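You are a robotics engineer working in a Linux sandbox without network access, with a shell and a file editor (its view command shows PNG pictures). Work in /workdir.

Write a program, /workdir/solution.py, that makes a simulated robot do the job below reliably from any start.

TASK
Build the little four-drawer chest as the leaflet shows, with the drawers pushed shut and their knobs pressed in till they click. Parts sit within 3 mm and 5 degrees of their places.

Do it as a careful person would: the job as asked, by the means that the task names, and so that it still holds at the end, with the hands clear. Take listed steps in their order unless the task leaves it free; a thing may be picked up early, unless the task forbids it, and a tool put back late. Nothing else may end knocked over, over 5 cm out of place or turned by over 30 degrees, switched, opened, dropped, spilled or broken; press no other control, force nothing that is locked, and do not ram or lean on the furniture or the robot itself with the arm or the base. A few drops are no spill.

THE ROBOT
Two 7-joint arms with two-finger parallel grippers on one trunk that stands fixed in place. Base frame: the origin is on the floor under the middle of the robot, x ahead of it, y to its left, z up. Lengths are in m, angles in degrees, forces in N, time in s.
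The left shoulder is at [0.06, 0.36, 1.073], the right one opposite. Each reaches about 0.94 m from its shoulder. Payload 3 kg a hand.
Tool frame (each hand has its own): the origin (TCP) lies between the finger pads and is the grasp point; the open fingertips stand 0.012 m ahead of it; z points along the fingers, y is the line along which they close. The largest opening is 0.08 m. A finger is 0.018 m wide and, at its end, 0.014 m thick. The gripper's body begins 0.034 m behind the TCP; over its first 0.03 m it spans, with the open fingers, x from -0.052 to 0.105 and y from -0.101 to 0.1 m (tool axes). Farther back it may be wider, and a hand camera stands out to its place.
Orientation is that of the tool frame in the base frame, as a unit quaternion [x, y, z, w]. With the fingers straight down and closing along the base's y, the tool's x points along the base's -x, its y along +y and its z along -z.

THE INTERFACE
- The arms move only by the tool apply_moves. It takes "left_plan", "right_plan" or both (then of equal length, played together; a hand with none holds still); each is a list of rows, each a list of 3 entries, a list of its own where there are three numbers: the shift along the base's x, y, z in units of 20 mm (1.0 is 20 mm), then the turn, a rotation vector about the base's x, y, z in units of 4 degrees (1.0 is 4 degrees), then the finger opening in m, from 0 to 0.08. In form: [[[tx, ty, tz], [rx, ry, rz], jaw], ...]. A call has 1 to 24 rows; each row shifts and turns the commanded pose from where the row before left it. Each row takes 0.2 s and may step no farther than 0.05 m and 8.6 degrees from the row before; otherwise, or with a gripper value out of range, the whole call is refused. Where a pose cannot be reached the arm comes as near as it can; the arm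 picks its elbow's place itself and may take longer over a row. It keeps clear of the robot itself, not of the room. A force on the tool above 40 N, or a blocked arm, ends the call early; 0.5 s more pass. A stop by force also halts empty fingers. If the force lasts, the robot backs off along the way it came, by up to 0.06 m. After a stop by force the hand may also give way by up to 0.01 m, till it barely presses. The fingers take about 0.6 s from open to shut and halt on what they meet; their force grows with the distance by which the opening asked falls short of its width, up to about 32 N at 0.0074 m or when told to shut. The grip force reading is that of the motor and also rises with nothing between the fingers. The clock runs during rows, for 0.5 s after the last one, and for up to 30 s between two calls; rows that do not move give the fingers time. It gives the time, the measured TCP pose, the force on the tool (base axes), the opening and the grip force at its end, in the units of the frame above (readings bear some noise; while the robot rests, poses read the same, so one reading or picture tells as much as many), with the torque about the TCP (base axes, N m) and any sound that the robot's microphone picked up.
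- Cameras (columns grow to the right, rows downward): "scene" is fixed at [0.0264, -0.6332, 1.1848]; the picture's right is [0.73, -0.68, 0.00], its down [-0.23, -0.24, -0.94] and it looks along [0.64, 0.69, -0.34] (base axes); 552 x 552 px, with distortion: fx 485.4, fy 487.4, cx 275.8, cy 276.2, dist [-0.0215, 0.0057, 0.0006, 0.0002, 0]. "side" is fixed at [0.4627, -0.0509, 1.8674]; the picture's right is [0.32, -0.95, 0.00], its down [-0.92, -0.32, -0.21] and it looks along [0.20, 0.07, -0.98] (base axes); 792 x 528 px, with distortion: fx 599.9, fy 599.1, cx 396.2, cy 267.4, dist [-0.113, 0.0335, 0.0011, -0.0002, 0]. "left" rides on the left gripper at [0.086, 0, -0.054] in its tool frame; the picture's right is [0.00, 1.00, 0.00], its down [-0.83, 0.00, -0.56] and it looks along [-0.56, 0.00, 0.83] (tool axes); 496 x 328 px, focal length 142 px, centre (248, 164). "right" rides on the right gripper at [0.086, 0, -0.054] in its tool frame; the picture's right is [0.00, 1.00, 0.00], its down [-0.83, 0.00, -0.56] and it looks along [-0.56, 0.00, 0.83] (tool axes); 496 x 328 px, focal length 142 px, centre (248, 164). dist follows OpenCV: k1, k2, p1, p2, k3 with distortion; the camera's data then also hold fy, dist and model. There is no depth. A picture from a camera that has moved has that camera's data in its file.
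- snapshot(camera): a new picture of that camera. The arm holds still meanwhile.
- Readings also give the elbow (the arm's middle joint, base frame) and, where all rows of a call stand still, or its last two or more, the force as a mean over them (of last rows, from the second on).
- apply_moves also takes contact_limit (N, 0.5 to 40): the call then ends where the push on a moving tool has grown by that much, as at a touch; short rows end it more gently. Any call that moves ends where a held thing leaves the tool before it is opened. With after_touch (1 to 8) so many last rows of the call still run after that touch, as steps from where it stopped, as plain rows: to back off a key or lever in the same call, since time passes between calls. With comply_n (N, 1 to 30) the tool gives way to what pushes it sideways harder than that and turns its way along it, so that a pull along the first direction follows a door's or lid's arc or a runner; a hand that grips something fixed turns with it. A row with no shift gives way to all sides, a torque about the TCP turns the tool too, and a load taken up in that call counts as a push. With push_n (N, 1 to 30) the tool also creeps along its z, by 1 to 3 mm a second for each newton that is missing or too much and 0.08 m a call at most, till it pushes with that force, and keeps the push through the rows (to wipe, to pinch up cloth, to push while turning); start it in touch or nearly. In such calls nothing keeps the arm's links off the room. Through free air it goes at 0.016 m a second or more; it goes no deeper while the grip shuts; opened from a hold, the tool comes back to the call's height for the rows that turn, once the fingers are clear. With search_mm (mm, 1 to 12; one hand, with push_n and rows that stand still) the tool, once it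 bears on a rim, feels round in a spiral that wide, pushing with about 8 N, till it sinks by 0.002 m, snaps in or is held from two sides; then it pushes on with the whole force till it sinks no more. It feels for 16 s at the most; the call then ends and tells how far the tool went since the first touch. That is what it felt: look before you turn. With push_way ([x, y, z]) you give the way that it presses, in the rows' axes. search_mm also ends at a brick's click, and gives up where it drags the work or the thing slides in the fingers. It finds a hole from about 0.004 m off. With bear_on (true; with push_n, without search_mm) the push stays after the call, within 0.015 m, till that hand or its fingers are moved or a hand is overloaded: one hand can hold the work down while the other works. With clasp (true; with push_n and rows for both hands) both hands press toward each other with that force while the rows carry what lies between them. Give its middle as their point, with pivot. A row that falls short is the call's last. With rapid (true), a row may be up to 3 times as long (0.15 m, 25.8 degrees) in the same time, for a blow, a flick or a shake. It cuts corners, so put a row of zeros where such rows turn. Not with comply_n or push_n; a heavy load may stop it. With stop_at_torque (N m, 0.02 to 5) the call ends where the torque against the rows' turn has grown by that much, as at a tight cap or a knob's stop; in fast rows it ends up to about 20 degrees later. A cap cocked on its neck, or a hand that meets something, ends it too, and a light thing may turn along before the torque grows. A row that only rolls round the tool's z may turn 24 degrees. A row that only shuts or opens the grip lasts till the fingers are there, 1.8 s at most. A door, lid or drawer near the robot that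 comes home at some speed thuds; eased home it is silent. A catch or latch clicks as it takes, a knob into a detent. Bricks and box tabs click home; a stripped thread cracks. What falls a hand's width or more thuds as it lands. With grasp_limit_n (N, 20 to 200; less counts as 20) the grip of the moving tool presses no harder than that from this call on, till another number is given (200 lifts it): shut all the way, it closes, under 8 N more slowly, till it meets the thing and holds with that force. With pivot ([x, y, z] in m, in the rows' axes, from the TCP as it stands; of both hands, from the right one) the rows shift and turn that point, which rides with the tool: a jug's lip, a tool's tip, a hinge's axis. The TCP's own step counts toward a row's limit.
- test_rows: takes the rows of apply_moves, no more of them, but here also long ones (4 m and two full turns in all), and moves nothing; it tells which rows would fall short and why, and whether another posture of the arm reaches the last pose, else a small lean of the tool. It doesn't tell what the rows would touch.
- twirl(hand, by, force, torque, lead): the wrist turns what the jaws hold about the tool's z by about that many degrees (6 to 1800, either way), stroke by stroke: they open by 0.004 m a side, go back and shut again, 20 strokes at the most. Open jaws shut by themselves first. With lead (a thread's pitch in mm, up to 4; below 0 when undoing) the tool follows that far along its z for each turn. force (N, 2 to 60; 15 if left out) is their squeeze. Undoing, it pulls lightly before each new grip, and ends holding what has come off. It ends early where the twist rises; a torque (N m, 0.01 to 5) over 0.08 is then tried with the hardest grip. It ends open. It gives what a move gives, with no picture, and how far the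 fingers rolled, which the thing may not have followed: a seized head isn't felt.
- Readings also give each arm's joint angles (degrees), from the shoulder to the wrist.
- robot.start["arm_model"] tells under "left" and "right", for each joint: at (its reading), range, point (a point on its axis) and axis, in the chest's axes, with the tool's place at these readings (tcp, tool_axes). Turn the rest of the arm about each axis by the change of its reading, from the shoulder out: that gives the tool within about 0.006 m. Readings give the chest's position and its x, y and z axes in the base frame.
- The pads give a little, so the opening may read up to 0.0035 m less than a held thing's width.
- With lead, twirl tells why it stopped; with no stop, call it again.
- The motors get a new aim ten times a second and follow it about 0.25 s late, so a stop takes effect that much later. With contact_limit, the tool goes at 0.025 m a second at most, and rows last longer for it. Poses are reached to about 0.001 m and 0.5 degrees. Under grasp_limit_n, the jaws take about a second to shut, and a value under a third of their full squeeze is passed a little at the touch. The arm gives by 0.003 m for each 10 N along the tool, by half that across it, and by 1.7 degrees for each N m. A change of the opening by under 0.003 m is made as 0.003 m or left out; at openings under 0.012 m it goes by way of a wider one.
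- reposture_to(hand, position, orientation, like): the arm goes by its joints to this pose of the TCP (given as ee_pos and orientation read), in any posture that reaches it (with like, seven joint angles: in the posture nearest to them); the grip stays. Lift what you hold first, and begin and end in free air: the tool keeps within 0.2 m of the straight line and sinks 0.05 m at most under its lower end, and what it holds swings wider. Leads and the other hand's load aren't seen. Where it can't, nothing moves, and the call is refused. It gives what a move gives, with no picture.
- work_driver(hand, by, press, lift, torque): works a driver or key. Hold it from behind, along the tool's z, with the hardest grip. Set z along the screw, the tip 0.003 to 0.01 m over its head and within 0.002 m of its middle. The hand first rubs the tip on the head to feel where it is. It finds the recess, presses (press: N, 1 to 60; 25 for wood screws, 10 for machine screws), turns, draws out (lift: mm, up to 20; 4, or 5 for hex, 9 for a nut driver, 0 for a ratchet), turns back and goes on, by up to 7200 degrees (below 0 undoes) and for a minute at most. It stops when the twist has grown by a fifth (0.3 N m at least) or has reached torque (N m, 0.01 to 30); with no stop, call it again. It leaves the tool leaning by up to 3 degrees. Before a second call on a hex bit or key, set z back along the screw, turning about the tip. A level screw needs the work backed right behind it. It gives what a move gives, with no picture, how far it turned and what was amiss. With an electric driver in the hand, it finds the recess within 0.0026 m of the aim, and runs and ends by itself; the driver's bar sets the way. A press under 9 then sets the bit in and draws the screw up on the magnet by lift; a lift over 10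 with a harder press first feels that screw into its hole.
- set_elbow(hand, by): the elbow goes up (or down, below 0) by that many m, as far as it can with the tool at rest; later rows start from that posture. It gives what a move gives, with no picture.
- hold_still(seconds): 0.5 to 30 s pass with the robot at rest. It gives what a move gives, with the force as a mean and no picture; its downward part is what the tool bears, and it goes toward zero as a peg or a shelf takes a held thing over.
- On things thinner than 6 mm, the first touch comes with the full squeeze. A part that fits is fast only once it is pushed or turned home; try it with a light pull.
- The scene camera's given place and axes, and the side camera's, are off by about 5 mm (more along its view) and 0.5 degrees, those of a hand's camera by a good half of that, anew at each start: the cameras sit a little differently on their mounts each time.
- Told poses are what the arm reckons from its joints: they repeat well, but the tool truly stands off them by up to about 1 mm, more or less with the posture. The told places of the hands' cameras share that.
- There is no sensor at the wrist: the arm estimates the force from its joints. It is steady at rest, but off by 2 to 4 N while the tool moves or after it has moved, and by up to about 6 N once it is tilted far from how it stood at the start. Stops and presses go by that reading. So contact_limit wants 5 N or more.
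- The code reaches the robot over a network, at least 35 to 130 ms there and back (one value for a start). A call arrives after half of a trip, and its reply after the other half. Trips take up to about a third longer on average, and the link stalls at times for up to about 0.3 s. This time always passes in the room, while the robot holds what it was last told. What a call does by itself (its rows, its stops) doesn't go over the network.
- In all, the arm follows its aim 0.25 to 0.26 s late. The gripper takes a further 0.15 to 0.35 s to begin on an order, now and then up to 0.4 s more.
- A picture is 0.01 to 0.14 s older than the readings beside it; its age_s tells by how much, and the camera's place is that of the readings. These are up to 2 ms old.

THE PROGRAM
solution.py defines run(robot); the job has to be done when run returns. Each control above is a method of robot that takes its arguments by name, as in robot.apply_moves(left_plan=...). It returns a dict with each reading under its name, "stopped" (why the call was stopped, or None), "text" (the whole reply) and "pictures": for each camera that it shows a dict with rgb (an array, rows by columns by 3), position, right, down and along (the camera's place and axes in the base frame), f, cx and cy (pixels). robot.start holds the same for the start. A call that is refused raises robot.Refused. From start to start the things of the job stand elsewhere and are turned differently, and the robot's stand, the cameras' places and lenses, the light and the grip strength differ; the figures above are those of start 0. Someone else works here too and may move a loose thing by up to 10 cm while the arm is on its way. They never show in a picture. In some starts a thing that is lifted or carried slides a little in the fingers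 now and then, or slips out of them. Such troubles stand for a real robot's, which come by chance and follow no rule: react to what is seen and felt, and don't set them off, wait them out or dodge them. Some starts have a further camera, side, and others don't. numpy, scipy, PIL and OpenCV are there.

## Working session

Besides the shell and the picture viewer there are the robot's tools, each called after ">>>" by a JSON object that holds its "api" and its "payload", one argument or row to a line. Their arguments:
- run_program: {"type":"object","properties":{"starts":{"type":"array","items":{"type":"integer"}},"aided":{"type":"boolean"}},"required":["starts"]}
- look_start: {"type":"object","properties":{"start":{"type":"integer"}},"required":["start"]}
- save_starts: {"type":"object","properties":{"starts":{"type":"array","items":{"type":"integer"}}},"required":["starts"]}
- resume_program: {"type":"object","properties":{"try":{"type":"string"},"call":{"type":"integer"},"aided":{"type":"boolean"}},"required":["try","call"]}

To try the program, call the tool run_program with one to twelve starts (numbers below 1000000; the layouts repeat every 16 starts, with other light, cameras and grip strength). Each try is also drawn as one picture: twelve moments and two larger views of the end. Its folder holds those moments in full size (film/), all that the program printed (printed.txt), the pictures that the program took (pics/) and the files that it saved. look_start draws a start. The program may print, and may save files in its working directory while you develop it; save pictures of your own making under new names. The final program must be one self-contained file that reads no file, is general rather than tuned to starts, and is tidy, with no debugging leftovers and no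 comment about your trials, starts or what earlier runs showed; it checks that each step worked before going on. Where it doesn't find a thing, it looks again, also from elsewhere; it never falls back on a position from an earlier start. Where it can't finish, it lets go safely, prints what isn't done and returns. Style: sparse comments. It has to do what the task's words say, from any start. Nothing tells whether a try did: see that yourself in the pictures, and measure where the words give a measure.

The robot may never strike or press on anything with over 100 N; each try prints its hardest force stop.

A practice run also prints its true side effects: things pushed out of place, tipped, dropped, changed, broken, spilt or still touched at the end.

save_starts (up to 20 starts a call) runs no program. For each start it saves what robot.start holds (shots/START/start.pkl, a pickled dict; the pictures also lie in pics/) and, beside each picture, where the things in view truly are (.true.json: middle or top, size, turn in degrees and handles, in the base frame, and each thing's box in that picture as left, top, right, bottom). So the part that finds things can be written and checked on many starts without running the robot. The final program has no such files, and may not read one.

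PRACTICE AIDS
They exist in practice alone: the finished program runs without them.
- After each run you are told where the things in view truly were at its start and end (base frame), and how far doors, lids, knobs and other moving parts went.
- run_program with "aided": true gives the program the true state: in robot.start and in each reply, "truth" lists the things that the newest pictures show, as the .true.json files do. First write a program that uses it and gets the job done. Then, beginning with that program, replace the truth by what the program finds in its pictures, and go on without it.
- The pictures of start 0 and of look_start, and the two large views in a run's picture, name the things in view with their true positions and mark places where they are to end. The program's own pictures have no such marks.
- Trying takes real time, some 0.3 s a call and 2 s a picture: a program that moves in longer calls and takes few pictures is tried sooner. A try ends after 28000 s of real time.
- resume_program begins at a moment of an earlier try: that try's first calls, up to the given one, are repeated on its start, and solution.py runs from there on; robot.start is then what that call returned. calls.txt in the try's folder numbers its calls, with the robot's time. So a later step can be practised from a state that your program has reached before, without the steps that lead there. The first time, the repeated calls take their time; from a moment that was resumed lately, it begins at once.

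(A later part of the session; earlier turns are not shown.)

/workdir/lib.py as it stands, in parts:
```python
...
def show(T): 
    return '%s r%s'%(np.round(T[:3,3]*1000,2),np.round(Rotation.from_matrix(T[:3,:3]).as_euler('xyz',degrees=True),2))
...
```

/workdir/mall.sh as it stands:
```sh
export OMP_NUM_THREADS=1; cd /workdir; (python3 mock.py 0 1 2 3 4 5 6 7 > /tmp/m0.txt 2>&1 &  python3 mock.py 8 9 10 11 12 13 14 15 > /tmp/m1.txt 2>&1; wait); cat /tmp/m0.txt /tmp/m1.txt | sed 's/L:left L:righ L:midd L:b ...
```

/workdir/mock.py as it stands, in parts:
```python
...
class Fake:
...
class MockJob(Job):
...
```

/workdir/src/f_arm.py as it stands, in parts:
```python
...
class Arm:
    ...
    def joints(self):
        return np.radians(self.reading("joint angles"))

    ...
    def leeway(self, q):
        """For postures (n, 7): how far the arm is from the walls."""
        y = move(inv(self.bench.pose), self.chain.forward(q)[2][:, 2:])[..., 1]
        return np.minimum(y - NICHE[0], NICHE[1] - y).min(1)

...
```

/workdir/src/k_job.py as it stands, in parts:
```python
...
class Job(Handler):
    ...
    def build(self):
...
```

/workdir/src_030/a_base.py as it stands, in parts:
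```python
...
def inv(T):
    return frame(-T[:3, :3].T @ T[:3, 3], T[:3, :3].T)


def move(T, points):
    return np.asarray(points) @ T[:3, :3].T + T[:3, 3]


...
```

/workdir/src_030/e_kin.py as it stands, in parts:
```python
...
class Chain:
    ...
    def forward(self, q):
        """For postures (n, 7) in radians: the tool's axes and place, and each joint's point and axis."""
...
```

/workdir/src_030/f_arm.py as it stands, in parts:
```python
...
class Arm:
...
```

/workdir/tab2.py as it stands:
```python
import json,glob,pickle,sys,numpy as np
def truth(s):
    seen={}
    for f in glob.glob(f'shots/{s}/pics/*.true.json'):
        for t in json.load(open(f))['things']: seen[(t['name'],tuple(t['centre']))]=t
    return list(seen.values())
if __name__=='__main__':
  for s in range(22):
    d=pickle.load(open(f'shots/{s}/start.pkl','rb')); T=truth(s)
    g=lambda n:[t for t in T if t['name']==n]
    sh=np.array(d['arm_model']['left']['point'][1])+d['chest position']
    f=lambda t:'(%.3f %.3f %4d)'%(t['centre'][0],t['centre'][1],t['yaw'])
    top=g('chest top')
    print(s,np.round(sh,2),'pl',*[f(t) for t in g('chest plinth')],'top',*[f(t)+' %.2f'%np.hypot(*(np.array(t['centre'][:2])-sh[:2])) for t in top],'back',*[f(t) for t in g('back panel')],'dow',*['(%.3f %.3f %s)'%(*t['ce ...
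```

```bash
cd /workdir && cat src/g_world.py src/i_seer.py
```

```text
# ---------------------------------------------------------------- the bench and what is on it

FACING = turn("z", -90)
GOOD = 0.45
DOWEL_SEATS = [mm(x, 0, 104) for x in (-PITCH, PITCH)]
DRAWER_SEATS = [mm(x, -3.5, z) for z in (22, 73) for x in (-PITCH / 2, PITCH / 2)]
KNOB_SEAT = mm(0, -52, 22)


class Part(Thing):
    """A part of the chest; seat is its pose on the plinth, home its pose on the rack or board that holds it."""

    def __init__(self, name, shape, seat=None, holder=None, home=None):
        super().__init__(name, shape)
        self.seat, self.holder, self.home = seat, holder, home
        self.fitted, self.origin, self.gripped = False, None, None


class World:
    def __init__(self):
        self.bench, self.leaflet = Thing("bench", BENCH), Thing("leaflet", BENCH)
        self.rack, self.board = rack, board = Thing("rack", RACK), Thing("board", BOARD)
        self.chest = Part("plinth", PLINTH, np.eye(4))
        self.panels = [Part("left side panel", LEFT_SIDE, mm(-PITCH, 3, 14), rack, mm(-99, -82, 9)),
                       Part("right side panel", RIGHT_SIDE, mm(PITCH, 3, 14), rack, mm(31, -82, 9)),
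                       Part("middle panel", MIDDLE, mm(0, -3.5, 14), rack, mm(-34, -85, 9)),
                       Part("back panel", BACK, mm(0, 47.3, 22), rack, mm(106, -70, 9) @ turn("z", 90))]
        self.dowels = [Part("dowel", DOWEL) for _ in DOWEL_SEATS]
        self.top = Part("top", TOP, mm(0, 0, 118))
        self.drawers = [Part("drawer", DRAWER, None, board, mm(x, 47, 9)) for x in COLUMNS]
        self.knobs = [Part("knob", KNOB, None, board, mm(x - 0.6, -79, 18)) for x in COLUMNS]
        self.parts = [self.chest, *self.panels, *self.dowels, self.top, *self.drawers, *self.knobs]
        self.walls = joined([(PLINTH, np.eye(4))] + [(part.shape, part.seat) for part in self.panels])
        self.carcass = joined([(self.walls, np.eye(4)), (TOP, self.top.seat)])

    @property
    def level(self):
        return self.bench.pose[2, 3]

    @property
    def scene(self):
        """Everything with a known pose that can hide something."""
        return [t for t in [self.rack, self.board] + self.parts if t.pose is not None]

    @property
    def fitted(self):
        return [part for part in self.parts if part.fitted]

    def obstacles(self, *but):
        return [t for t in self.scene + [self.bench, self.leaflet] if t.pose is not None and not t.hand and t not in but]

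    def ground(self, point):
        """The height of the flat surface under a point."""
        for plate in (self.rack, self.board):
            p = move(inv(plate.pose), point)
            if (np.abs(p[:2]) < plate.shape.high[:2]).all():
                return plate.pose[2, 3] + 9 * MM
        return self.level

    def stood(self, pose, shape):
        """The pose raised or lowered till the shape rests on the surface under its middle."""
        return raised(pose, self.ground(move(pose, shape.middle)) - move(pose, shape.points)[:, 2].min())

    def vacant(self, part, pose, margin=-2.5 * MM):
        core = move(pose, 0.75 * part.shape.points + 0.25 * part.shape.middle)
        return not any(touch(part.shape, pose, t.shape, t.pose, margin)
                       or t in self.parts and t.shape.distance(move(inv(t.pose), core)).min() == 0
                       for t in self.obstacles(part, self.leaflet, *self.fitted * (part is self.chest)))

    def attach(self, part, seat):
        """Notes the part as fitted. Those of the carcass become one shape with the plinth."""
        part.seat, part.fitted, part.hand = seat, True, None
        if part.holder is not self.board:
            part.pose = None
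            built = [(p.shape, p.seat) for p in self.fitted if p.holder is not self.board]
            self.chest.shape = joined([(PLINTH, np.eye(4))] + built)
        self.follow_chest()

    def follow_chest(self):
        for part in self.drawers + self.knobs:
            if part.fitted:
                part.pose = self.chest.pose @ part.seat

    def chart(self, views, scene=()):
        return Chart(views, self.bench.pose, (-0.04, 0.42, -0.56, 0.56), scene=scene)

    def best_views(self, views, thing):
        points, others = move(thing.pose, thing.shape.points[::7]), [t for t in self.scene if t is not thing]
        return sorted(views, key=lambda v: -v.sees(points, others).sum() / apart(v.camera, thing.pose)[0] ** 2)[:4]

    def choose(self, views, thing, poses, spread=ON_BENCH, enough=GOOD):
        """Gives the thing the best matching of the poses, or none."""
        outcomes = [(0.0, None)]
        for thing.pose in poses:
            fit(self.best_views(views, thing), {thing: spread}, self.scene)
            outcomes.append((thing.match * thing.count / (thing.count + 15), thing.pose))
        thing.match, thing.pose = max(outcomes, key=lambda o: o[0])
        if thing.match < enough:
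            thing.pose = None
        return thing.pose is not None

    def find_fixtures(self, views):
        """Finds rack and board, each as one shape with the parts that it holds."""
        chart, found = self.chart(views), []
        for plate in (self.rack, self.board):
            stored = [(part.shape, part.home) for part in self.parts if part.holder is plate]
            loaded = Thing(plate.name, joined([(plate.shape, np.eye(4))] + stored, 3))
            poses = [T for _, T in chart.scan(loaded.shape, np.eye(4), np.arange(-115, -64, 1.5), 3)]
            self.choose(views, loaded, poses, sigmas(20, 20, 5, 0, 0, 10), 0.3)
            found.append(loaded)
        if all(loaded.pose is not None for loaded in found):
            self.rack.pose, self.board.pose = (loaded.pose for loaded in found)
            self.set_level((self.rack.pose[2, 3] + self.board.pose[2, 3]) / 2)
            return True

    def set_level(self, z):
        self.bench.pose = at_height(self.bench.pose, z)
        for thing in self.scene:
            thing.pose = self.stood(thing.pose, thing.shape) if thing in self.parts else at_height(thing.pose, z)

    def find_leaflet(self, views):
        """The leaflet as steps that lean back from its white foot."""
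        chart = Chart(views, self.bench.pose, (0.28, 0.46, -0.56, 0.56), 4 * MM, self.scene)
        light = chart.blend(0, lambda picture: picture.min(2, keepdims=True), 0.1)[..., 0]
        white = ndimage.binary_opening(light > 0.75 * np.percentile(light, 96), iterations=2)
        cells = chart.corner + np.argwhere(white & (white.sum(1, keepdims=True) > 25)) * chart.cell
        if len(cells):
            front, y = cells[:, 0].min(), np.median(cells[:, 1])
            boxes = [(front + 0.3 * z, 0.6, y - 0.33, y + 0.33, z, z + 0.03) for z in np.arange(0, 0.3, 0.03)]
            self.leaflet.shape, self.leaflet.pose = Shape(np.array(boxes) / MM, step=12), self.bench.pose

    def find_by_edges(self, views, part):
        chart, poses = self.chart(views), []
        for lift in (0, 9):
            for score, T in chart.scan(part.shape, mm(0, 0, lift), np.arange(0, 360, 3), 12):
                if abs(self.ground(T[:3, 3]) - T[2, 3]) < 2 * MM and self.vacant(part, T, -5 * MM):
                    poses.append((score, T))
        poses = [T @ turn("z", a) for _, T in sorted(poses, key=lambda p: -p[0])[:3] for a in (0, 180)]
        poses += [T for T in [part.origin] if T is not None and self.vacant(part, T)]
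        poses = [T for T in poses if part.pose is None or T[:3, 0] @ part.pose[:3, 0] > 0]
        if self.choose(views, part, poses) and part.shape is PLINTH and self.slot_contrast(views) < 0:
            self.choose(views, part, [part.pose @ turn("z", 180)])
        return part.pose is not None

    def slot_contrast(self, views):
        """The plinth's slots are darker than its face, so this is below 0 if it is taken the wrong way round."""
        spots = np.array([(x + dx, y + dy, 22) for x, y in ((0, -46.7), (-PITCH, 53.2), (PITCH, 53.2))
                          for dx in (-3, 0, 3) for dy in (-1, 0, 1)]) * MM
        slots, faces = (move(self.chest.pose, spots * (a, a, 1)) for a in (1, -1))
        total = count = 0
        for view in views:
            dark, light = (np.log(view.sample(view.project(p)[None]).mean(2)[0].clip(0) + 5) for p in (slots, faces))
            weight = view.sees(slots + MM * UP, self.scene) * view.sees(faces + MM * UP, self.scene)
            weight = weight / apart(view.camera, self.chest.pose)[0] ** 4
            total, count = total + weight @ (light - dark), count + weight.sum()
        return total / (count + 1e-6)

    def find_dowel(self, views, dowel):
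        """Dowels are too thin for a scan of edges: it takes pale spots with a bright top, and fits the edges there."""
        others = [part for part in self.obstacles(dowel) if part in self.parts]
        chart, outcomes = self.chart(views, others), [(0.075, None)]
        for lift in (0, 0.009):
            body = np.minimum(*(chart.blend(lift + z, paleness) for z in (0.018, 0.028)))
            score = cv2.GaussianBlur(np.sqrt(body * chart.blend(lift + 0.03, glint)), (0, 0), 1)
            score -= np.maximum(*(cv2.morphologyEx(score, cv2.MORPH_OPEN, np.ones(n)) for n in ((1, 13), (13, 1))))
            score -= 2 * ndimage.median_filter(score, 15)
            for cell in peaks(score, 7, 20):
                dowel.pose = frame(chart.points(cell, lift)[0])
                room = min(part.shape.distance(move(inv(part.pose) @ dowel.pose, DOWEL.middle / 2)) for part in others)
                grounds = [self.ground(p) for p in move(dowel.pose, DOWEL.points[::6])]
                if score[tuple(cell)] > 0.09 and room > 5 * MM and np.abs(grounds - dowel.pose[2, 3]).min() < 2 * MM:
                    locate(self.best_views(views, dowel), dowel, sigmas(6, 6, 0, 0, 0, 0), self.scene)
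                    worth = score[tuple(cell)] * dowel.match * dowel.count / (dowel.count + 15)
                    if self.vacant(dowel, raised(dowel.pose, 4 * MM), -1.5 * MM):
                        outcomes.append((worth, dowel.pose))
        dowel.match, dowel.pose = max(outcomes, key=lambda o: o[0])
        return dowel.pose is not None

    def find_knob(self, views, knob):
        """Knobs shine too much for a scan of edges: it matches their plan with what has the colour of brass."""
        chart = self.chart(views, [part for part in self.obstacles(knob) if part in self.parts])
        outcomes, yaws = [(0.1, None)], np.arange(0, 360, 7.5)
        grid = np.mgrid[-22:22.1:0.5, -22:22.1:0.5, 0:1].reshape(3, -1).T * MM
        for lift in (0, 0.009):
            brass, scores = chart.blend(lift + 0.009, brassiness)[..., 0], []
            for yaw in yaws:
                spots = move(turn("z", -yaw), grid)[:, None]
                plan = ((spots > KNOB.solids[..., 0]) & (spots < KNOB.solids[..., 1])).all(2).any(1).reshape(89, 89)
                plan = cv2.GaussianBlur(plan.astype(np.float32), (0, 0), 2)[::4, ::4]
                rim = cv2.dilate(plan, np.ones((7, 7))) - plan
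                scores.append(cv2.filter2D(brass, -1, plan / plan.sum() - rim / rim.sum()))
            best = np.max(scores, 0)
            for i, j in peaks(best, 9, 12):
                yaw = yaws[np.argmax([score[i, j] for score in scores])]
                pose = frame(chart.points((i, j), lift + 0.009)[0], self.bench.pose[:3, :3]) @ turn("z", yaw)
                if abs(self.ground(pose[:3, 3]) - self.level - lift) < 2 * MM and self.vacant(knob, pose):
                    outcomes.append((best[i, j], pose))
        knob.match, knob.pose = max(outcomes, key=lambda o: o[0])
        return knob.pose is not None

    def find(self, views, part):
        return {DOWEL: self.find_dowel, KNOB: self.find_knob}.get(part.shape, self.find_by_edges)(views, part)

    def take_stock(self, views, eyes):
        """Finds the parts, then refines them together with the cameras. Returns those not found."""
        stored = [part for part in self.parts if part.holder]
        for part in stored:
            part.pose = part.holder.pose @ part.home
        for part in (self.chest, self.top):
            self.find_by_edges(views, part)
        for lift in (2, 2, 0):
            free = {thing: sigmas(2, 2, lift, 0, 0, 1) for thing in self.scene}
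            fit(views, free | {eye: sigmas(1, 1, 1, 0.3, 0.3, 0.3) for eye in eyes}, reaches=(2, 1.2))
            sunk = [p.pose[2, 3] - self.stood(p.pose, p.shape)[2, 3] for p in self.scene if p in self.parts]
            self.set_level((self.rack.pose[2, 3] + self.board.pose[2, 3]) / 2 + np.median(sunk))
        for dowel in self.dowels:
            self.find_dowel(views, dowel)
        self.find_leaflet(views)
        return [part for part in self.parts if part.pose is None]


# ---------------------------------------------------------------- looking

# Places of the hand over the bench: x, y, z, heading, tilt.
SURVEY = [(0.14, 0.27, 0.21, 0, 0), (0.17, 0.20, 0.21, -70, 0), (0.17, 0.30, 0.21, 70, 0), (0.22, 0.25, 0.21, 0, 20),
          (0.13, 0.03, 0.21, 0, 0), (0.20, 0.00, 0.19, -50, 15), (0.20, -0.02, 0.19, 50, 15),
          (0.17, -0.20, 0.17, 0, 0), (0.20, -0.19, 0.17, 70, 0), (0.23, -0.30, 0.17, 0, 15), (0.20, -0.34, 0.17, -70, 0)]
STANDING = sigmas(1.5, 1.5, 0.5, 0, 0, 1.5)


class Seer(Mover):
    def views_from(self, places):
        views = []
        for x, y, z, heading, tilt in places:
            poses = [self.world.bench.pose @ tool_at((x, y, z + dz), heading, tilt) for dz in (0, 0.05, 0.1)]
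            option = self.choose((arm, [T], None) for T in poses for arm in self.nearest_arms(T)
                                 if arm is not self.steadying and not arm.held
                                 and clear([T], OPEN, self.obstacles(arm), 0.015))
            if option:
                arm, (T,), _ = option
                self.try_travel(arm, T, OPEN)
                views.append(arm.look())
        return views

    def find_bench(self):
        views = [View(self.robot.start["pictures"][arm.hand], arm.eye, arm.width, arm.other.pose) for arm in self.arms]
        for view in views:
            calibrate_on_fingers(view)
        level = min(arm.chain.shoulder[2] for arm in self.arms) - 0.29
        for bearing in (0, -45, 45):
            mat = find_mat(views, level)
            self.world.bench.pose = turn("z", bearing) @ frame((0.5, 0, level)) if mat is None else mat
            views += self.views_from([(0, -0.1, 0.25, 0, 0), (0.13, 0.1, 0.25, 0, 0)])
            mat = find_mat(views, level)
            if mat is not None:
                self.world.bench.pose = find_mat(views, bench_height(views, mat))
                return
        raise Trouble("the work mat was not found")

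    def survey(self):
        world, views = self.world, []
        for offset in ((0, 0, 0, 0, 0), (-0.04, 0.05, 0.02, 0, 0), (0, -0.06, 0, -20, 0)):
            views += self.views_from(np.add(SURVEY, offset))
            if world.find_fixtures(views):
                break
        else:
            raise Trouble("rack and board were not found")
        for part in world.take_stock(views, [arm.eye for arm in self.arms]):
            self.search(part)

    def search(self, part):
        """Looks for a part round the place where it was last known, then all over the bench."""
        rounds, views, last = [SURVEY, np.add(SURVEY, (-0.03, 0.06, -0.04, 20, 0))], [], part.pose
        if last is not None:
            x, y, _ = move(inv(self.world.bench.pose), last[:3, 3])
            x = np.clip(x, 0.05, 0.22)
            rounds.insert(0, [(x, y, 0.16, heading, 10) for heading in (-60, 0, 60)])
        for places in rounds:
            views += self.views_from(places)
            if self.world.find(views, part):
                return self.world.follow_chest()
            part.pose = last
        raise Trouble(f"the {part.name} was not found")

    def sight(self, view, thing, enough=GOOD):
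        """Refines the pose of a thing that stands on something; returns by how much it was off."""
        before, spin = thing.pose, 0 if thing.shape in (DOWEL, KNOB) else 0.03 / thing.shape.radius
        spreads = [sigmas(size, size, 0, 0, 0, min(size * spin, 17)) for size in (7, 25)]
        if refine(view, thing, STANDING, spreads, self.world.scene) < enough:
            thing.pose = before
            raise Trouble(f"the {thing.name} is not where it was", thing)
        if thing.shape is DOWEL:
            thing.pose = frame(thing.pose[:3, 3], before[:3, :3])
        self.world.follow_chest()
        return np.linalg.norm(thing.pose[:3, 3] - before[:3, 3])

    def triangulate(self, arm, view, dowel):
        """One view hardly tells how far away a dowel stands, so the hand rolls aside for a second one."""
        here, level, things = arm.aim, dowel.pose[2, 3], self.obstacles(arm)
        for height, angle in itertools.product((0, 0.03), (80, -80, 45, -45)):
            way = [raised(here, height), raised(here, height) @ turn("z", angle)]
            camera = move(way[1], arm.eye.pose[:3, 3])
            hidden = any(t.shape.hides(move(inv(t.pose), camera), move(inv(t.pose) @ dowel.pose, [DOWEL.middle]))[0]
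                         for t in things if t is not dowel)
            if not hidden and clear(sampled(way, 0.015, 9), arm.jaw, things, 0.005) and arm.can_follow(*way):
                arm.go(*way)
                locate([view, arm.look()], dowel, sigmas(6, 6, 2, 0, 0, 0), self.world.scene)
                dowel.pose = at_height(dowel.pose, level)
                return arm.go(way[0], here)

    def sight_held(self, view, part):
        """Measures how the part lies between the fingers, where it may have slid or swung."""
        near = hinged(sigmas(1.2, 0.3, 1.2, 0.3, 0.8, 0.3), part.gripped)
        wide = [hinged(sigmas(x, 0, z, 0, swing, 0), part.gripped) for x, z, swing in ((2, 2, 7), (9, 9, 2))]
        if part.shape is DOWEL:  # dowel and knob are too small for the picture to tell how far away they are
            near, wide = sigmas(0.3, 0.7, 0.2, 0, 0, 0), []
        elif part.shape is KNOB:
            near, *wide = (sigmas(x, y, 0, 0, 0, 0, part.pose[:3, :3]) for x, y in ((0.3, 1), (0, 6)))
        part.pose = part.gripped
        if refine(view, part, near, wide, self.world.scene) < 0.4:
            part.pose = part.gripped
        elif apart(part.pose, part.gripped)[0] > 2.5 * MM:
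            part.gripped = part.pose
```

```bash
cd /workdir && cat mock.py x0.py; (sh mall.sh > /tmp/mall.txt 2>&1 &)
```

```text
"""kinematic mock: perfect perception, own IK. python3 mock.py starts..."""
from lib import *
import sys,time
from tab2 import truth
class Refused(Exception): pass
class Fake:
    Refused=Refused
    def __init__(s,n):
        s.start=pickle.load(open(f'shots/{n}/start.pkl','rb')); st=s.start
        chest=frame(st['chest position'],np.array(st['chest axes']).T)
        s.ch={h:Chain(st['arm_model'][h],chest) for h in HANDS}; s.q={h:np.radians(st[h+'_joint angles']) for h in HANDS}
        s.T={h:frame(st[h+'_ee_pos'],Rotation.from_quat(st[h+'_orientation']).as_matrix()) for h in HANDS}; s.w={h:0.08 for h in HANDS}; s.t=0; s.log=[]; s.rep=0
    def follow(s,h,plan,fine):
        T,q=s.T[h],s.q[h][None]; ok=True
        for r in plan:
            B=nudged(T,np.r_[np.array(r[0])*0.02,np.radians(r[1])*4])
            if fine: assert np.linalg.norm(r[0])<=2.5001 and np.linalg.norm(r[1])<=2.1501,r
            for X in sampled([T,B],0.05,12)[1:]:
                q,re_,_=s.ch[h].solve(X,q,5)
                if not re_[0] or s.ch[h].margin(q)[0]<8: q,re_,_=s.ch[h].solve(X,q,40)
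                ok&=bool(re_[0])
            T=B
        return T,q[0],ok
    def reply(s,text=''):
        d={'stopped':None,'text':text,'time_s':s.t}
        for h in HANDS: d.update({h+'_ee_pos':s.T[h][:3,3],h+'_orientation':Rotation.from_matrix(s.T[h][:3,:3]).as_quat(),h+'_joint angles':np.degrees(s.q[h]),h+'_gripper_width':s.w[h]})
        return d
    def apply_moves(s,**k):
        h='left' if 'left_plan' in k else 'right'; plan=k[h+'_plan']; assert 0<len(plan)<=24
        if 'contact_limit' in k and s.stop: plan=[[list(np.array(r[0])*s.stop),r[1],r[2]] for r in plan]
        s.T[h],s.q[h],ok=s.follow(h,plan,True); s.t+=0.2*len(plan)+0.6
        if not ok: print('   !short',h,show(s.T[h]),np.degrees(s.q[h]).round())
        s.w[h]=max(plan[-1][2],s.width.get(h,0))
        return s.reply('heard: snap' if k.get('push_n',0)>=12 else '')
    width={}; stop=None
    def test_rows(s,**k):
        h='left' if 'left_plan' in k else 'right'; assert len(k[h+'_plan'])<=24
        return {'text':'' if s.follow(h,k[h+'_plan'],False)[2] else 'fall short'}
    def set_elbow(s,hand,by):
        q=s.q[hand].copy(); q[2]*=0.3; q2,ok,_=s.ch[hand].solve(s.T[hand],q[None],30)
        if ok[0]: s.q[hand]=q2[0]
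        return s.reply()
    def reposture_to(s,hand,position,orientation,like):
        T=frame(position,Rotation.from_quat(orientation).as_matrix()); q,ok,_=s.ch[hand].solve(T,np.radians([like]),40)
        if not ok[0]: raise Refused()
        s.T[hand],s.q[hand]=T,q[0]; s.t+=4; s.rep+=1
        return s.reply()
def layout(n):
    th=truth_things(truth(n%16)+truth(n%16+16) if n%16<6 else truth(n%16)); W={}
    for t in th:
        if not any(apart(t.pose,o.pose)[0]<0.004 for o in W.get(t.shape,[])): W.setdefault(t.shape,[]).append(t)
    return W
EDGE={3,7,8,9,11,13,15}
class MockJob(Job):
    def find_bench(s):
        w=s.world; L=layout(s.n); Rb=turn('z',-45 if s.n%16==1 else 0)
        w.rack.pose=L[BACK][0].pose@inv(w.panels[3].home)
        ds=L[DRAWER]; M=ds[0].pose; M=min(ds,key=lambda t:(inv(M)@t.pose)[0,3]).pose; w.board.pose=M@inv(w.drawers[0].home)
        y=move(inv(Rb),(w.rack.pose[:3,3]+w.board.pose[:3,3])/2)[1]
        w.bench.pose=Rb@frame((0.595 if s.n%16 in EDGE else 0.545,y,0.74))
        w.leaflet.shape=Shape(np.array([((0.35 if s.n%16 in EDGE else 0.385)+0.3*z,0.6,-0.4,0.4,z,z+0.03) for z in np.arange(0,0.3,0.03)])/MM,step=12)
    def survey(s):
        s.views_from(SURVEY); w=s.world; L=layout(s.n); w.leaflet.pose=w.bench.pose
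        for p in w.parts:
            if p.holder: p.pose=p.holder.pose@p.home
        w.chest.pose=L[PLINTH][0].pose; w.top.pose=L[TOP][0].pose
        ds=[frame(t.pose[:3,3]) for t in L[DOWEL]]
        if len(ds)<2: ds.append(w.rack.pose@mm(112,0,9))
        for d,T in zip(w.dowels,ds): d.pose=T
    def sight(s,*a,**k): return 0
    def sight_held(s,*a): pass
    def choose_station(s):
        t=time.time(); super().choose_station(); X=inv(s.world.bench.pose)@s.station@inv(FACING); s.note('station(%.0f %.0f %.0f) %.1fs'%(X[0,3]*1e3,X[1,3]*1e3,yaw_of(X),time.time()-t))
    def note(s,x): print(x,end=' ',flush=True)
    def grasp(s,arm,part,grip):
        s.note('%s:%s%s'%(arm.hand[0].upper(),part.name[:4],'*'*s.robot.rep)); s.robot.rep=0
        g=arm.grip
        def gg(j):
            s.robot.width={arm.hand:grip.width} if j==0 else {}; arm.grip=g; return g(j)
        arm.grip=gg; super().grasp(arm,part,grip)
    def release(s,arm,away): s.robot.width={}; super().release(arm,away)
    def tamp(s,*a): pass
    def triangulate(s,arm,v,d):
        r=super().triangulate(arm,v,d); s.note('t%.0f%s'%(np.degrees(np.arccos(min(1,-arm.pose[2,2]))),'' if r else 'NOTRI'))
    def strokes(s,path):
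        s.note('stroke(%d)'%len(path)); return super().strokes(path)
    def set_down(s,arm,pose): s.note('down'); super().set_down(arm,pose)
    def steady_chest(s):
        if not s.steadying:
            super().steady_chest(); X=inv(s.world.chest.pose)@s.steadying.pose; s.note('hold(%.0f %.0f t%.0f)'%(X[0,3]*1e3,X[1,3]*1e3,np.degrees(np.arccos(min(1,-X[2,2])))))
Arm.look=lambda s:None
fit=locate=lambda *a,**k:None
import lib; lib.fit=lib.locate=fit; lib.misfit=lambda *a:0; World.slot_contrast=lambda *a:1
if __name__=='__main__':
  for n in map(int,sys.argv[1:]):
    t=time.time(); print('==',n,end=' '); f=Fake(n); j=MockJob(f); j.n=n
    try: j.build(); j.withdraw()
    except Trouble as e: print('TROUBLE',e,end=' ')
    print('| sim %.0f real %.0f'%(f.t,time.time()-t))
import time, traceback
def note(x):
    with open('trace.txt','a') as f: f.write('# %s\n'%x)
_attempt=Job.attempt
def _att(self,step,*a):
    note('# '+step.__name__)
    _attempt(self,step,*a)
    print('%s%.0f'%(step.__name__[4:7],self.arms[0].state['time_s']),end=' ')
Job.attempt=_att
_T=Trouble.__init__
def _t(self,m,*a):
    _T(self,m,*a); note('TROUBLE '+m); job=_JOB[0]; W=job.world
    e=dict(msg=m,state={k:v for k,v in job.arms[0].state.items() if k!='pictures'},bench=W.bench.pose,leaflet=(W.leaflet.shape.boxes,W.leaflet.pose),rack=W.rack.pose,board=W.board.pose,
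           parts=[(p.pose,p.hand,p.fitted,p.seat) for p in W.parts],station=job.station,steadying=job.steadying and job.steadying.hand,eyes=[a.eye.pose for a in job.arms],jaws=[a.jaw for a in job.arms],nviews=_N[0])
    with open('troubles.pkl','ab') as f: pickle.dump(e,f)
_JOB=[None]; _J=Job.__init__
def _j(self,r): _J(self,r); _JOB[0]=self
Job.__init__=_j
Trouble.__init__=_t
def _event(job,kind,view,thing,before):
    W=job.world
    e=dict(kind=kind,n=view.n,i=W.parts.index(thing),before=before,after=thing.pose,match=thing.match,eye=view.eye.pose,rack=W.rack.pose,board=W.board.pose,
           parts=[(p.pose,p.hand,p.fitted,p.seat) for p in W.parts],truth=view.truth,t=job.arms[0].state['time_s'])
    with open('events.pkl','ab') as f: pickle.dump(e,f)
def _err(view,thing):
    if not view.truth: return ''
    c=move(view.placed(thing),(PLINTH if thing.name=='plinth' else thing.shape).middle)
    d=min((np.array(t['centre'])-c for t in view.truth if 'centre' in t and (thing.name.split()[0] in t['name'])),key=np.linalg.norm,default=np.ones(3))
    return ' TRUE%s'%np.round(d*1e3,1)
_sight=Seer.sight
def _s(self,view,thing,*a,**k):
    b=thing.pose
    try: d=_sight(self,view,thing,*a,**k)
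    finally:
        note('sight v%d %s m%.2f %s%s'%(view.n,thing.name,thing.match,show(thing.pose),_err(view,thing))); _event(self,'sight',view,thing,b)
    return d
Seer.sight=_s
_sh=Seer.sight_held
def _s2(self,view,part):
    b=part.pose; _sh(self,view,part); arm=self.arms[HANDS.index(part.hand)]
    note('held v%d %s m%.2f off %s%s'%(view.n,part.name,part.match,show(arm.grip_used.pose@part.pose),_err(view,part))); _event(self,'held',view,part,b)
Seer.sight_held=_s2
_V2=View.__init__; _N=[0]; _TRUTH=[None]
def _num(self,*a,**k):
    _V2(self,*a,**k); self.n=_N[0]; _N[0]+=1; self.truth=_TRUTH[0]
View.__init__=_num
_cf=Arm.can_follow
def _c(self,*poses):
    chain=(self.aim,)+poses; rows=[self.row(between(A,B)) for A,B in zip(chain,poses)]
    try: text=self.robot.test_rows(**{self.hand+'_plan':rows})['text']
    except self.robot.Refused as e: note('refused %s'%e); return False
    if 'fall short' in text: note('test %s n%d %s'%(self.hand[0],len(rows),text[:110].replace('\n',' ')))
    return 'fall short' not in text
Arm.can_follow=_c
_ro=Mover.route
def _r(self,arm,B):
    w=_ro(self,arm,B)
    if w is None: note('noroute %s %s'%(arm.hand[0],show(B)))
    return w
Mover.route=_r
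_run=run
def run(robot):
    class Spy:
        def __getattr__(s,k): return getattr(robot,k)
        def snapshot(s,**k):
            r=robot.snapshot(**k); _TRUTH[0]=r.get('truth'); return r
    try: _run(Spy())
    except Exception: print(traceback.format_exc()[-900:])
```

```bash
cd /workdir && sleep 150; cat /tmp/mall.txt; cat /tmp/m0.txt /tmp/m1.txt | cut -c1-300 | head -40; nproc
```

```text
== 0 station(135 21 0) 0.2s stroke(39) L:left L:righ L:midd L:back L:dowe t0 L:dowe t20 L:top hold(0 42 t0) R:draw* R:draw R:draw R:draw down hold(0 42 t0) R:draw    !short right [ 676.62 -195.78 1090.  ] r[178.87 -46.98   2.6 ] [-80. -59.  87. 123.  91.  34. 119.]
   !short right [ 679.52 -194.    845.  ] r[180. -47.  -0.] [-103.  -59.  124.  112.  137.   13.   99.]
R:knob* R:knob R:knob R:knob down hold(0 42 t0) R:knob | sim 663 real 18
== 1 station(100 8 20) 9.1s R:dowe* t0 down stroke(27) R:left R:righ R:midd R:back R:dowe t0 R:dowe t0 R:top hold(-65 45 t30) R:draw R:draw down hold(-65 45 t30) R:draw* R:draw down hold(-65 45 t30) R:draw* R:draw down hold(-65 45 t30) R:draw    !short right [ 412.77 -546.81 1090.  ] r[178.87 -46.98
   !short right [ 413.92 -546.15  845.  ] r[-180.  -47.  -45.] [-103.  -61.  111.  155.  157.   24.   99.]
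trouble: no way to shut the drawer
trouble: no way to shut the drawer
trouble: no way to shut the drawer
trouble: no way to shut the drawer
trouble: no way to shut the drawer
trouble: no way to shut the drawer
trouble: no way to shut the drawer
TROUBLE no way to shut the drawer | sim 615 real 33
== 2 station(135 22 0) 0.2s R:dowe t20 down R:dowe t0 down stroke(38) L:left* L:righ L:midd L:back R:dowe t0 R:dowe t0 L:top hold(0 42 t0) R:draw R:draw R:draw R:draw* down hold(0 42 t0) R:draw R:knob R:knob R:knob R:knob down hold(0 42 t0) R:knob | sim 741 real 20
== 3 station(135 22 0) 0.2s R:dowe t20 down stroke(36) stroke(13) L:left L:righ L:midd L:back L:dowe t0 L:dowe t0 L:top hold(0 42 t0) R:draw* R:draw R:draw R:draw* down hold(0 42 t0) R:draw R:knob R:knob R:knob R:knob* | sim 662 real 21
== 4 station(135 20 0) 0.2s R:dowe t0 down stroke(46) L:left L:righ L:midd L:back R:dowe t0 L:dowe t20 L:top hold(0 42 t0) R:draw R:draw R:draw* R:draw down hold(0 42 t0) R:draw R:knob R:knob R:knob* R:knob down hold(0 42 t0) R:knob | sim 716 real 17
== 5 station(135 21 0) 0.2s L:dowe t0 down L:dowe t0 down stroke(51) L:left L:righ L:midd L:back L:dowe t0 L:dowe t0 L:top hold(0 42 t0) R:draw R:draw R:draw R:draw* down hold(-0 42 t0) R:draw* R:knob R:knob R:knob* R:knob down hold(0 42 t0) R:knob | sim 728 real 22
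== 6 station(135 22 0) 0.2s stroke(12) L:left L:righ L:midd L:back L:dowe t0 L:dowe t0 L:top hold(0 42 t0) R:draw* R:draw R:draw* R:draw* down hold(0 42 t0) R:draw* R:knob R:knob R:knob* R:knob down hold(-0 42 t0) R:knob* | sim 652 real 17
== 7 station(135 22 0) 0.2s L:dowe t0 down stroke(11) L:left L:righ L:midd == 8 station(135 19 0) 0.2s L:dowe t0 down stroke(11) stroke(8) L:left L:righ L:midd L:back L:dowe t0 L:dowe t36 L:top hold(0 42 t0) R:draw* R:draw R:draw R:draw down hold(0 42 t0) R:draw* R:knob R:knob R:knob R:knob down hol
== 9 station(135 21 0) 0.2s R:dowe t0 down stroke(20) stroke(12) L:left L:righ L:midd L:back L:dowe t0 L:dowe t0 L:top hold(-0 42 t0) R:draw R:draw R:draw R:draw down hold(0 42 t0) R:draw R:knob R:knob R:knob R:knob* | sim 646 real 17
== 10 station(135 21 0) 0.2s L:dowe t20 down stroke(24) L:left L:righ L:midd L:back L:dowe t0 L:dowe t0 L:top hold(0 42 t0) R:draw R:draw R:draw R:draw down hold(0 42 t0) R:draw R:knob R:knob R:knob R:knob* | sim 630 real 15
== 11 station(135 20 0) 0.2s L:dowe t0 down stroke(21) stroke(13) L:left L:righ L:midd L:back L:dowe t0 L:dowe t20 L:top hold(0 42 t0) R:draw* R:draw R:draw R:draw* down hold(0 42 t0) R:draw R:knob R:knob R:knob R:knob* | sim 641 real 18
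== 12 station(135 22 0) 0.2s L:dowe t20 down stroke(19) L:left L:righ L:midd R:back L:dowe t0 L:dowe t20 L:top hold(0 42 t0) R:draw* R:draw* R:draw* down hold(0 42 t0) R:draw R:draw down hold(0 42 t0) R:draw* R:knob R:knob* R:knob down hold(0 42 t0) R:knob R:knob down hold(0 42 t0) R:knob* | sim 824
== 13 station(135 23 0) 0.2s L:dowe t0 down R:dowe t0 down stroke(33) L:left L:righ L:midd L:back L:dowe t0 R:dowe t0 L:top hold(0 42 t0) R:draw R:draw R:draw R:draw* down hold(0 42 t0) R:draw R:knob R:knob R:knob R:knob* | sim 689 real 18
== 14 station(135 21 0) 0.2s R:dowe t0 down R:dowe t0 down stroke(10) L:left L:righ L:midd L:back L:dowe t0 R:dowe t0 L:top hold(0 42 t0) R:draw R:draw R:draw* R:draw* down hold(-0 42 t0) R:draw R:knob R:knob R:knob* R:knob down hold(-0 42 t0) R:knob | sim 729 real 24
== 15 station(135 24 0) 0.2s R:dowe t0 down R:dowe t0 down stroke(12) stroke(5) L:left L:righ L:midd L:back R:dowe t0 R:dowe t0 L:top hold(0 42 t0) R:draw* R:draw R:draw R:draw* trouble: the right elbow is too near the wall
down R:draw* trouble: the right elbow is too near the wall
down R:draw* trouble: the right elbow is too near the wall
down R:draw* trouble: the right elbow is too near the wall
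down R:draw* trouble: the right elbow is too near the wall
down R:draw* trouble: the right elbow is too near the wall
down R:draw* trouble: the right elbow is too near the wall
TROUBLE the right elbow is too near the wall | sim 685 real 18
2
```

```bash
cd /workdir && cat src/e_kin.py; cat > /tmp/dbg.py <<'EOF'
import sys; sys.path.insert(0,'/workdir')
from mock import *
import traceback
n=int(sys.argv[1])
_p=Arm.play
def p(self,steps,**o):
    try: return _p(self,steps,**o)
    except Trouble as t:
        if 'wall' in str(t):
            print('\nWALL q',np.degrees(self.joints).round(),'leeway',self.leeway(self.joints[None]),'pose',show(inv(self.bench.pose)@self.pose),'n',len(steps), [f.name for f in traceback.extract_stack()[-6:]])
            print(move(inv(self.bench.pose),self.chain.forward(self.joints[None])[2][0]).round(3))
            raise SystemExit
        raise
Arm.play=p
f=Fake(n); j=MockJob(f); j.n=n
j.build()
EOF
python3 /tmp/dbg.py 15
```

```text
# ---------------------------------------------------------------- kinematics

class Chain:
    """An arm's joints, from the robot's own arm model."""

    def __init__(self, model, chest):
        self.points = move(chest, np.array(model["point"]))
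        self.axes = unit(np.array(model["axis"])) @ chest[:3, :3].T
        self.zero = np.radians(model["at"])
        self.limits = np.radians(model["range"])
        self.tool = chest @ frame(model["tcp"], Rotation.from_matrix(np.array(model["tool_axes"]).T).as_matrix())
        self.shoulder = self.points[1]
        self.cross = np.array([np.cross(np.eye(3), a) for a in self.axes])

    def forward(self, q):
        """For postures (n, 7) in radians: the tool's axes and place, and each joint's point and axis."""
        R, p = np.tile(np.eye(3), (len(q), 1, 1)), np.zeros((len(q), 3))
        points, axes = [], []
        for point, axis, K, a in zip(self.points, self.axes, self.cross, (q - self.zero).T[..., None, None]):
            points.append(R @ point + p)
            axes.append(R @ axis)
            R = R @ (np.eye(3) + np.sin(a) * K + (1 - np.cos(a)) * (K @ K))
            p = points[-1] - R @ point
        return R @ self.tool[:3, :3], R @ self.tool[:3, 3] + p, np.stack(points, 1), np.stack(axes, 1)

    def solve(self, T, q, rounds):
        """Postures near q (n, 7) that reach T, eased off the joints' limits, and which of them do."""
        low, high = self.limits[:, 0] + 0.45, self.limits[:, 1] - 0.45
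        for left in range(rounds, -7, -1):
            R, p, points, axes = self.forward(q)
            error = np.c_[T[:3, 3] - p, 0.3 * Rotation.from_matrix(T[:3, :3] @ R.transpose(0, 2, 1)).as_rotvec()]
            size = np.linalg.norm(error, axis=1)
            if left == -6 or left < 3 and ((size < 1e-3) | (size > 0.02)).all():
                return q, size < 2e-3, points
            J = np.concatenate([np.cross(axes, p[:, None] - points), 0.3 * axes], 2)
            ease = 0.1 * (np.clip(q, low, high) - q - 0.1 * q * (np.arange(7) == 2))[:, None] * (left > 2)
            error = error * np.minimum(1, 0.12 / (size + 1e-9))[:, None] - (ease @ J)[:, 0]
            step = J @ np.linalg.solve(J.transpose(0, 2, 1) @ J + 2e-4 * np.eye(6), error[..., None])
            q = np.clip(q + step[..., 0] + ease[:, 0], *self.limits.T)

    @staticmethod
    def swing(points):
        """How far the elbow stands to one side, from the joints' points."""
        shoulder, elbow, wrist = points[:, 1], points[:, 3], points[:, 5]
        return np.abs(((elbow - shoulder) * unit(np.cross(UP, wrist - shoulder))).sum(1))

    def margin(self, q):
        """Degrees left to the nearest joint limit or to the stretched elbow."""
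        return np.degrees(np.minimum(np.minimum(q - self.limits[:, 0], self.limits[:, 1] - q).min(1),
                                     q[:, 3] - np.radians(27)))

station(135 24 0) 0.3s R:dowe t0 down R:dowe t0 down stroke(12) stroke(5) L:left L:righ L:midd L:back R:dowe t0 R:dowe t0 L:top hold(0 42 t0) R:draw* R:draw R:draw R:draw* 
WALL q [ -86.   45.   68.  140. -154.   23.  -72.] leeway [-0.00374778] pose [ -33.05 -393.76  120.  ] r[180.   -47.     3.62] n 27 ['attempt', 'fit_drawer', 'travel', 'try_travel', 'go', 'p']
[[-0.535 -0.355  0.333]
 [-0.535 -0.355  0.333]
 [-0.518 -0.577  0.557]
 [-0.44  -0.594  0.535]
 [-0.16  -0.486  0.281]
 [-0.16  -0.486  0.281]
 [-0.106 -0.398  0.188]]
```

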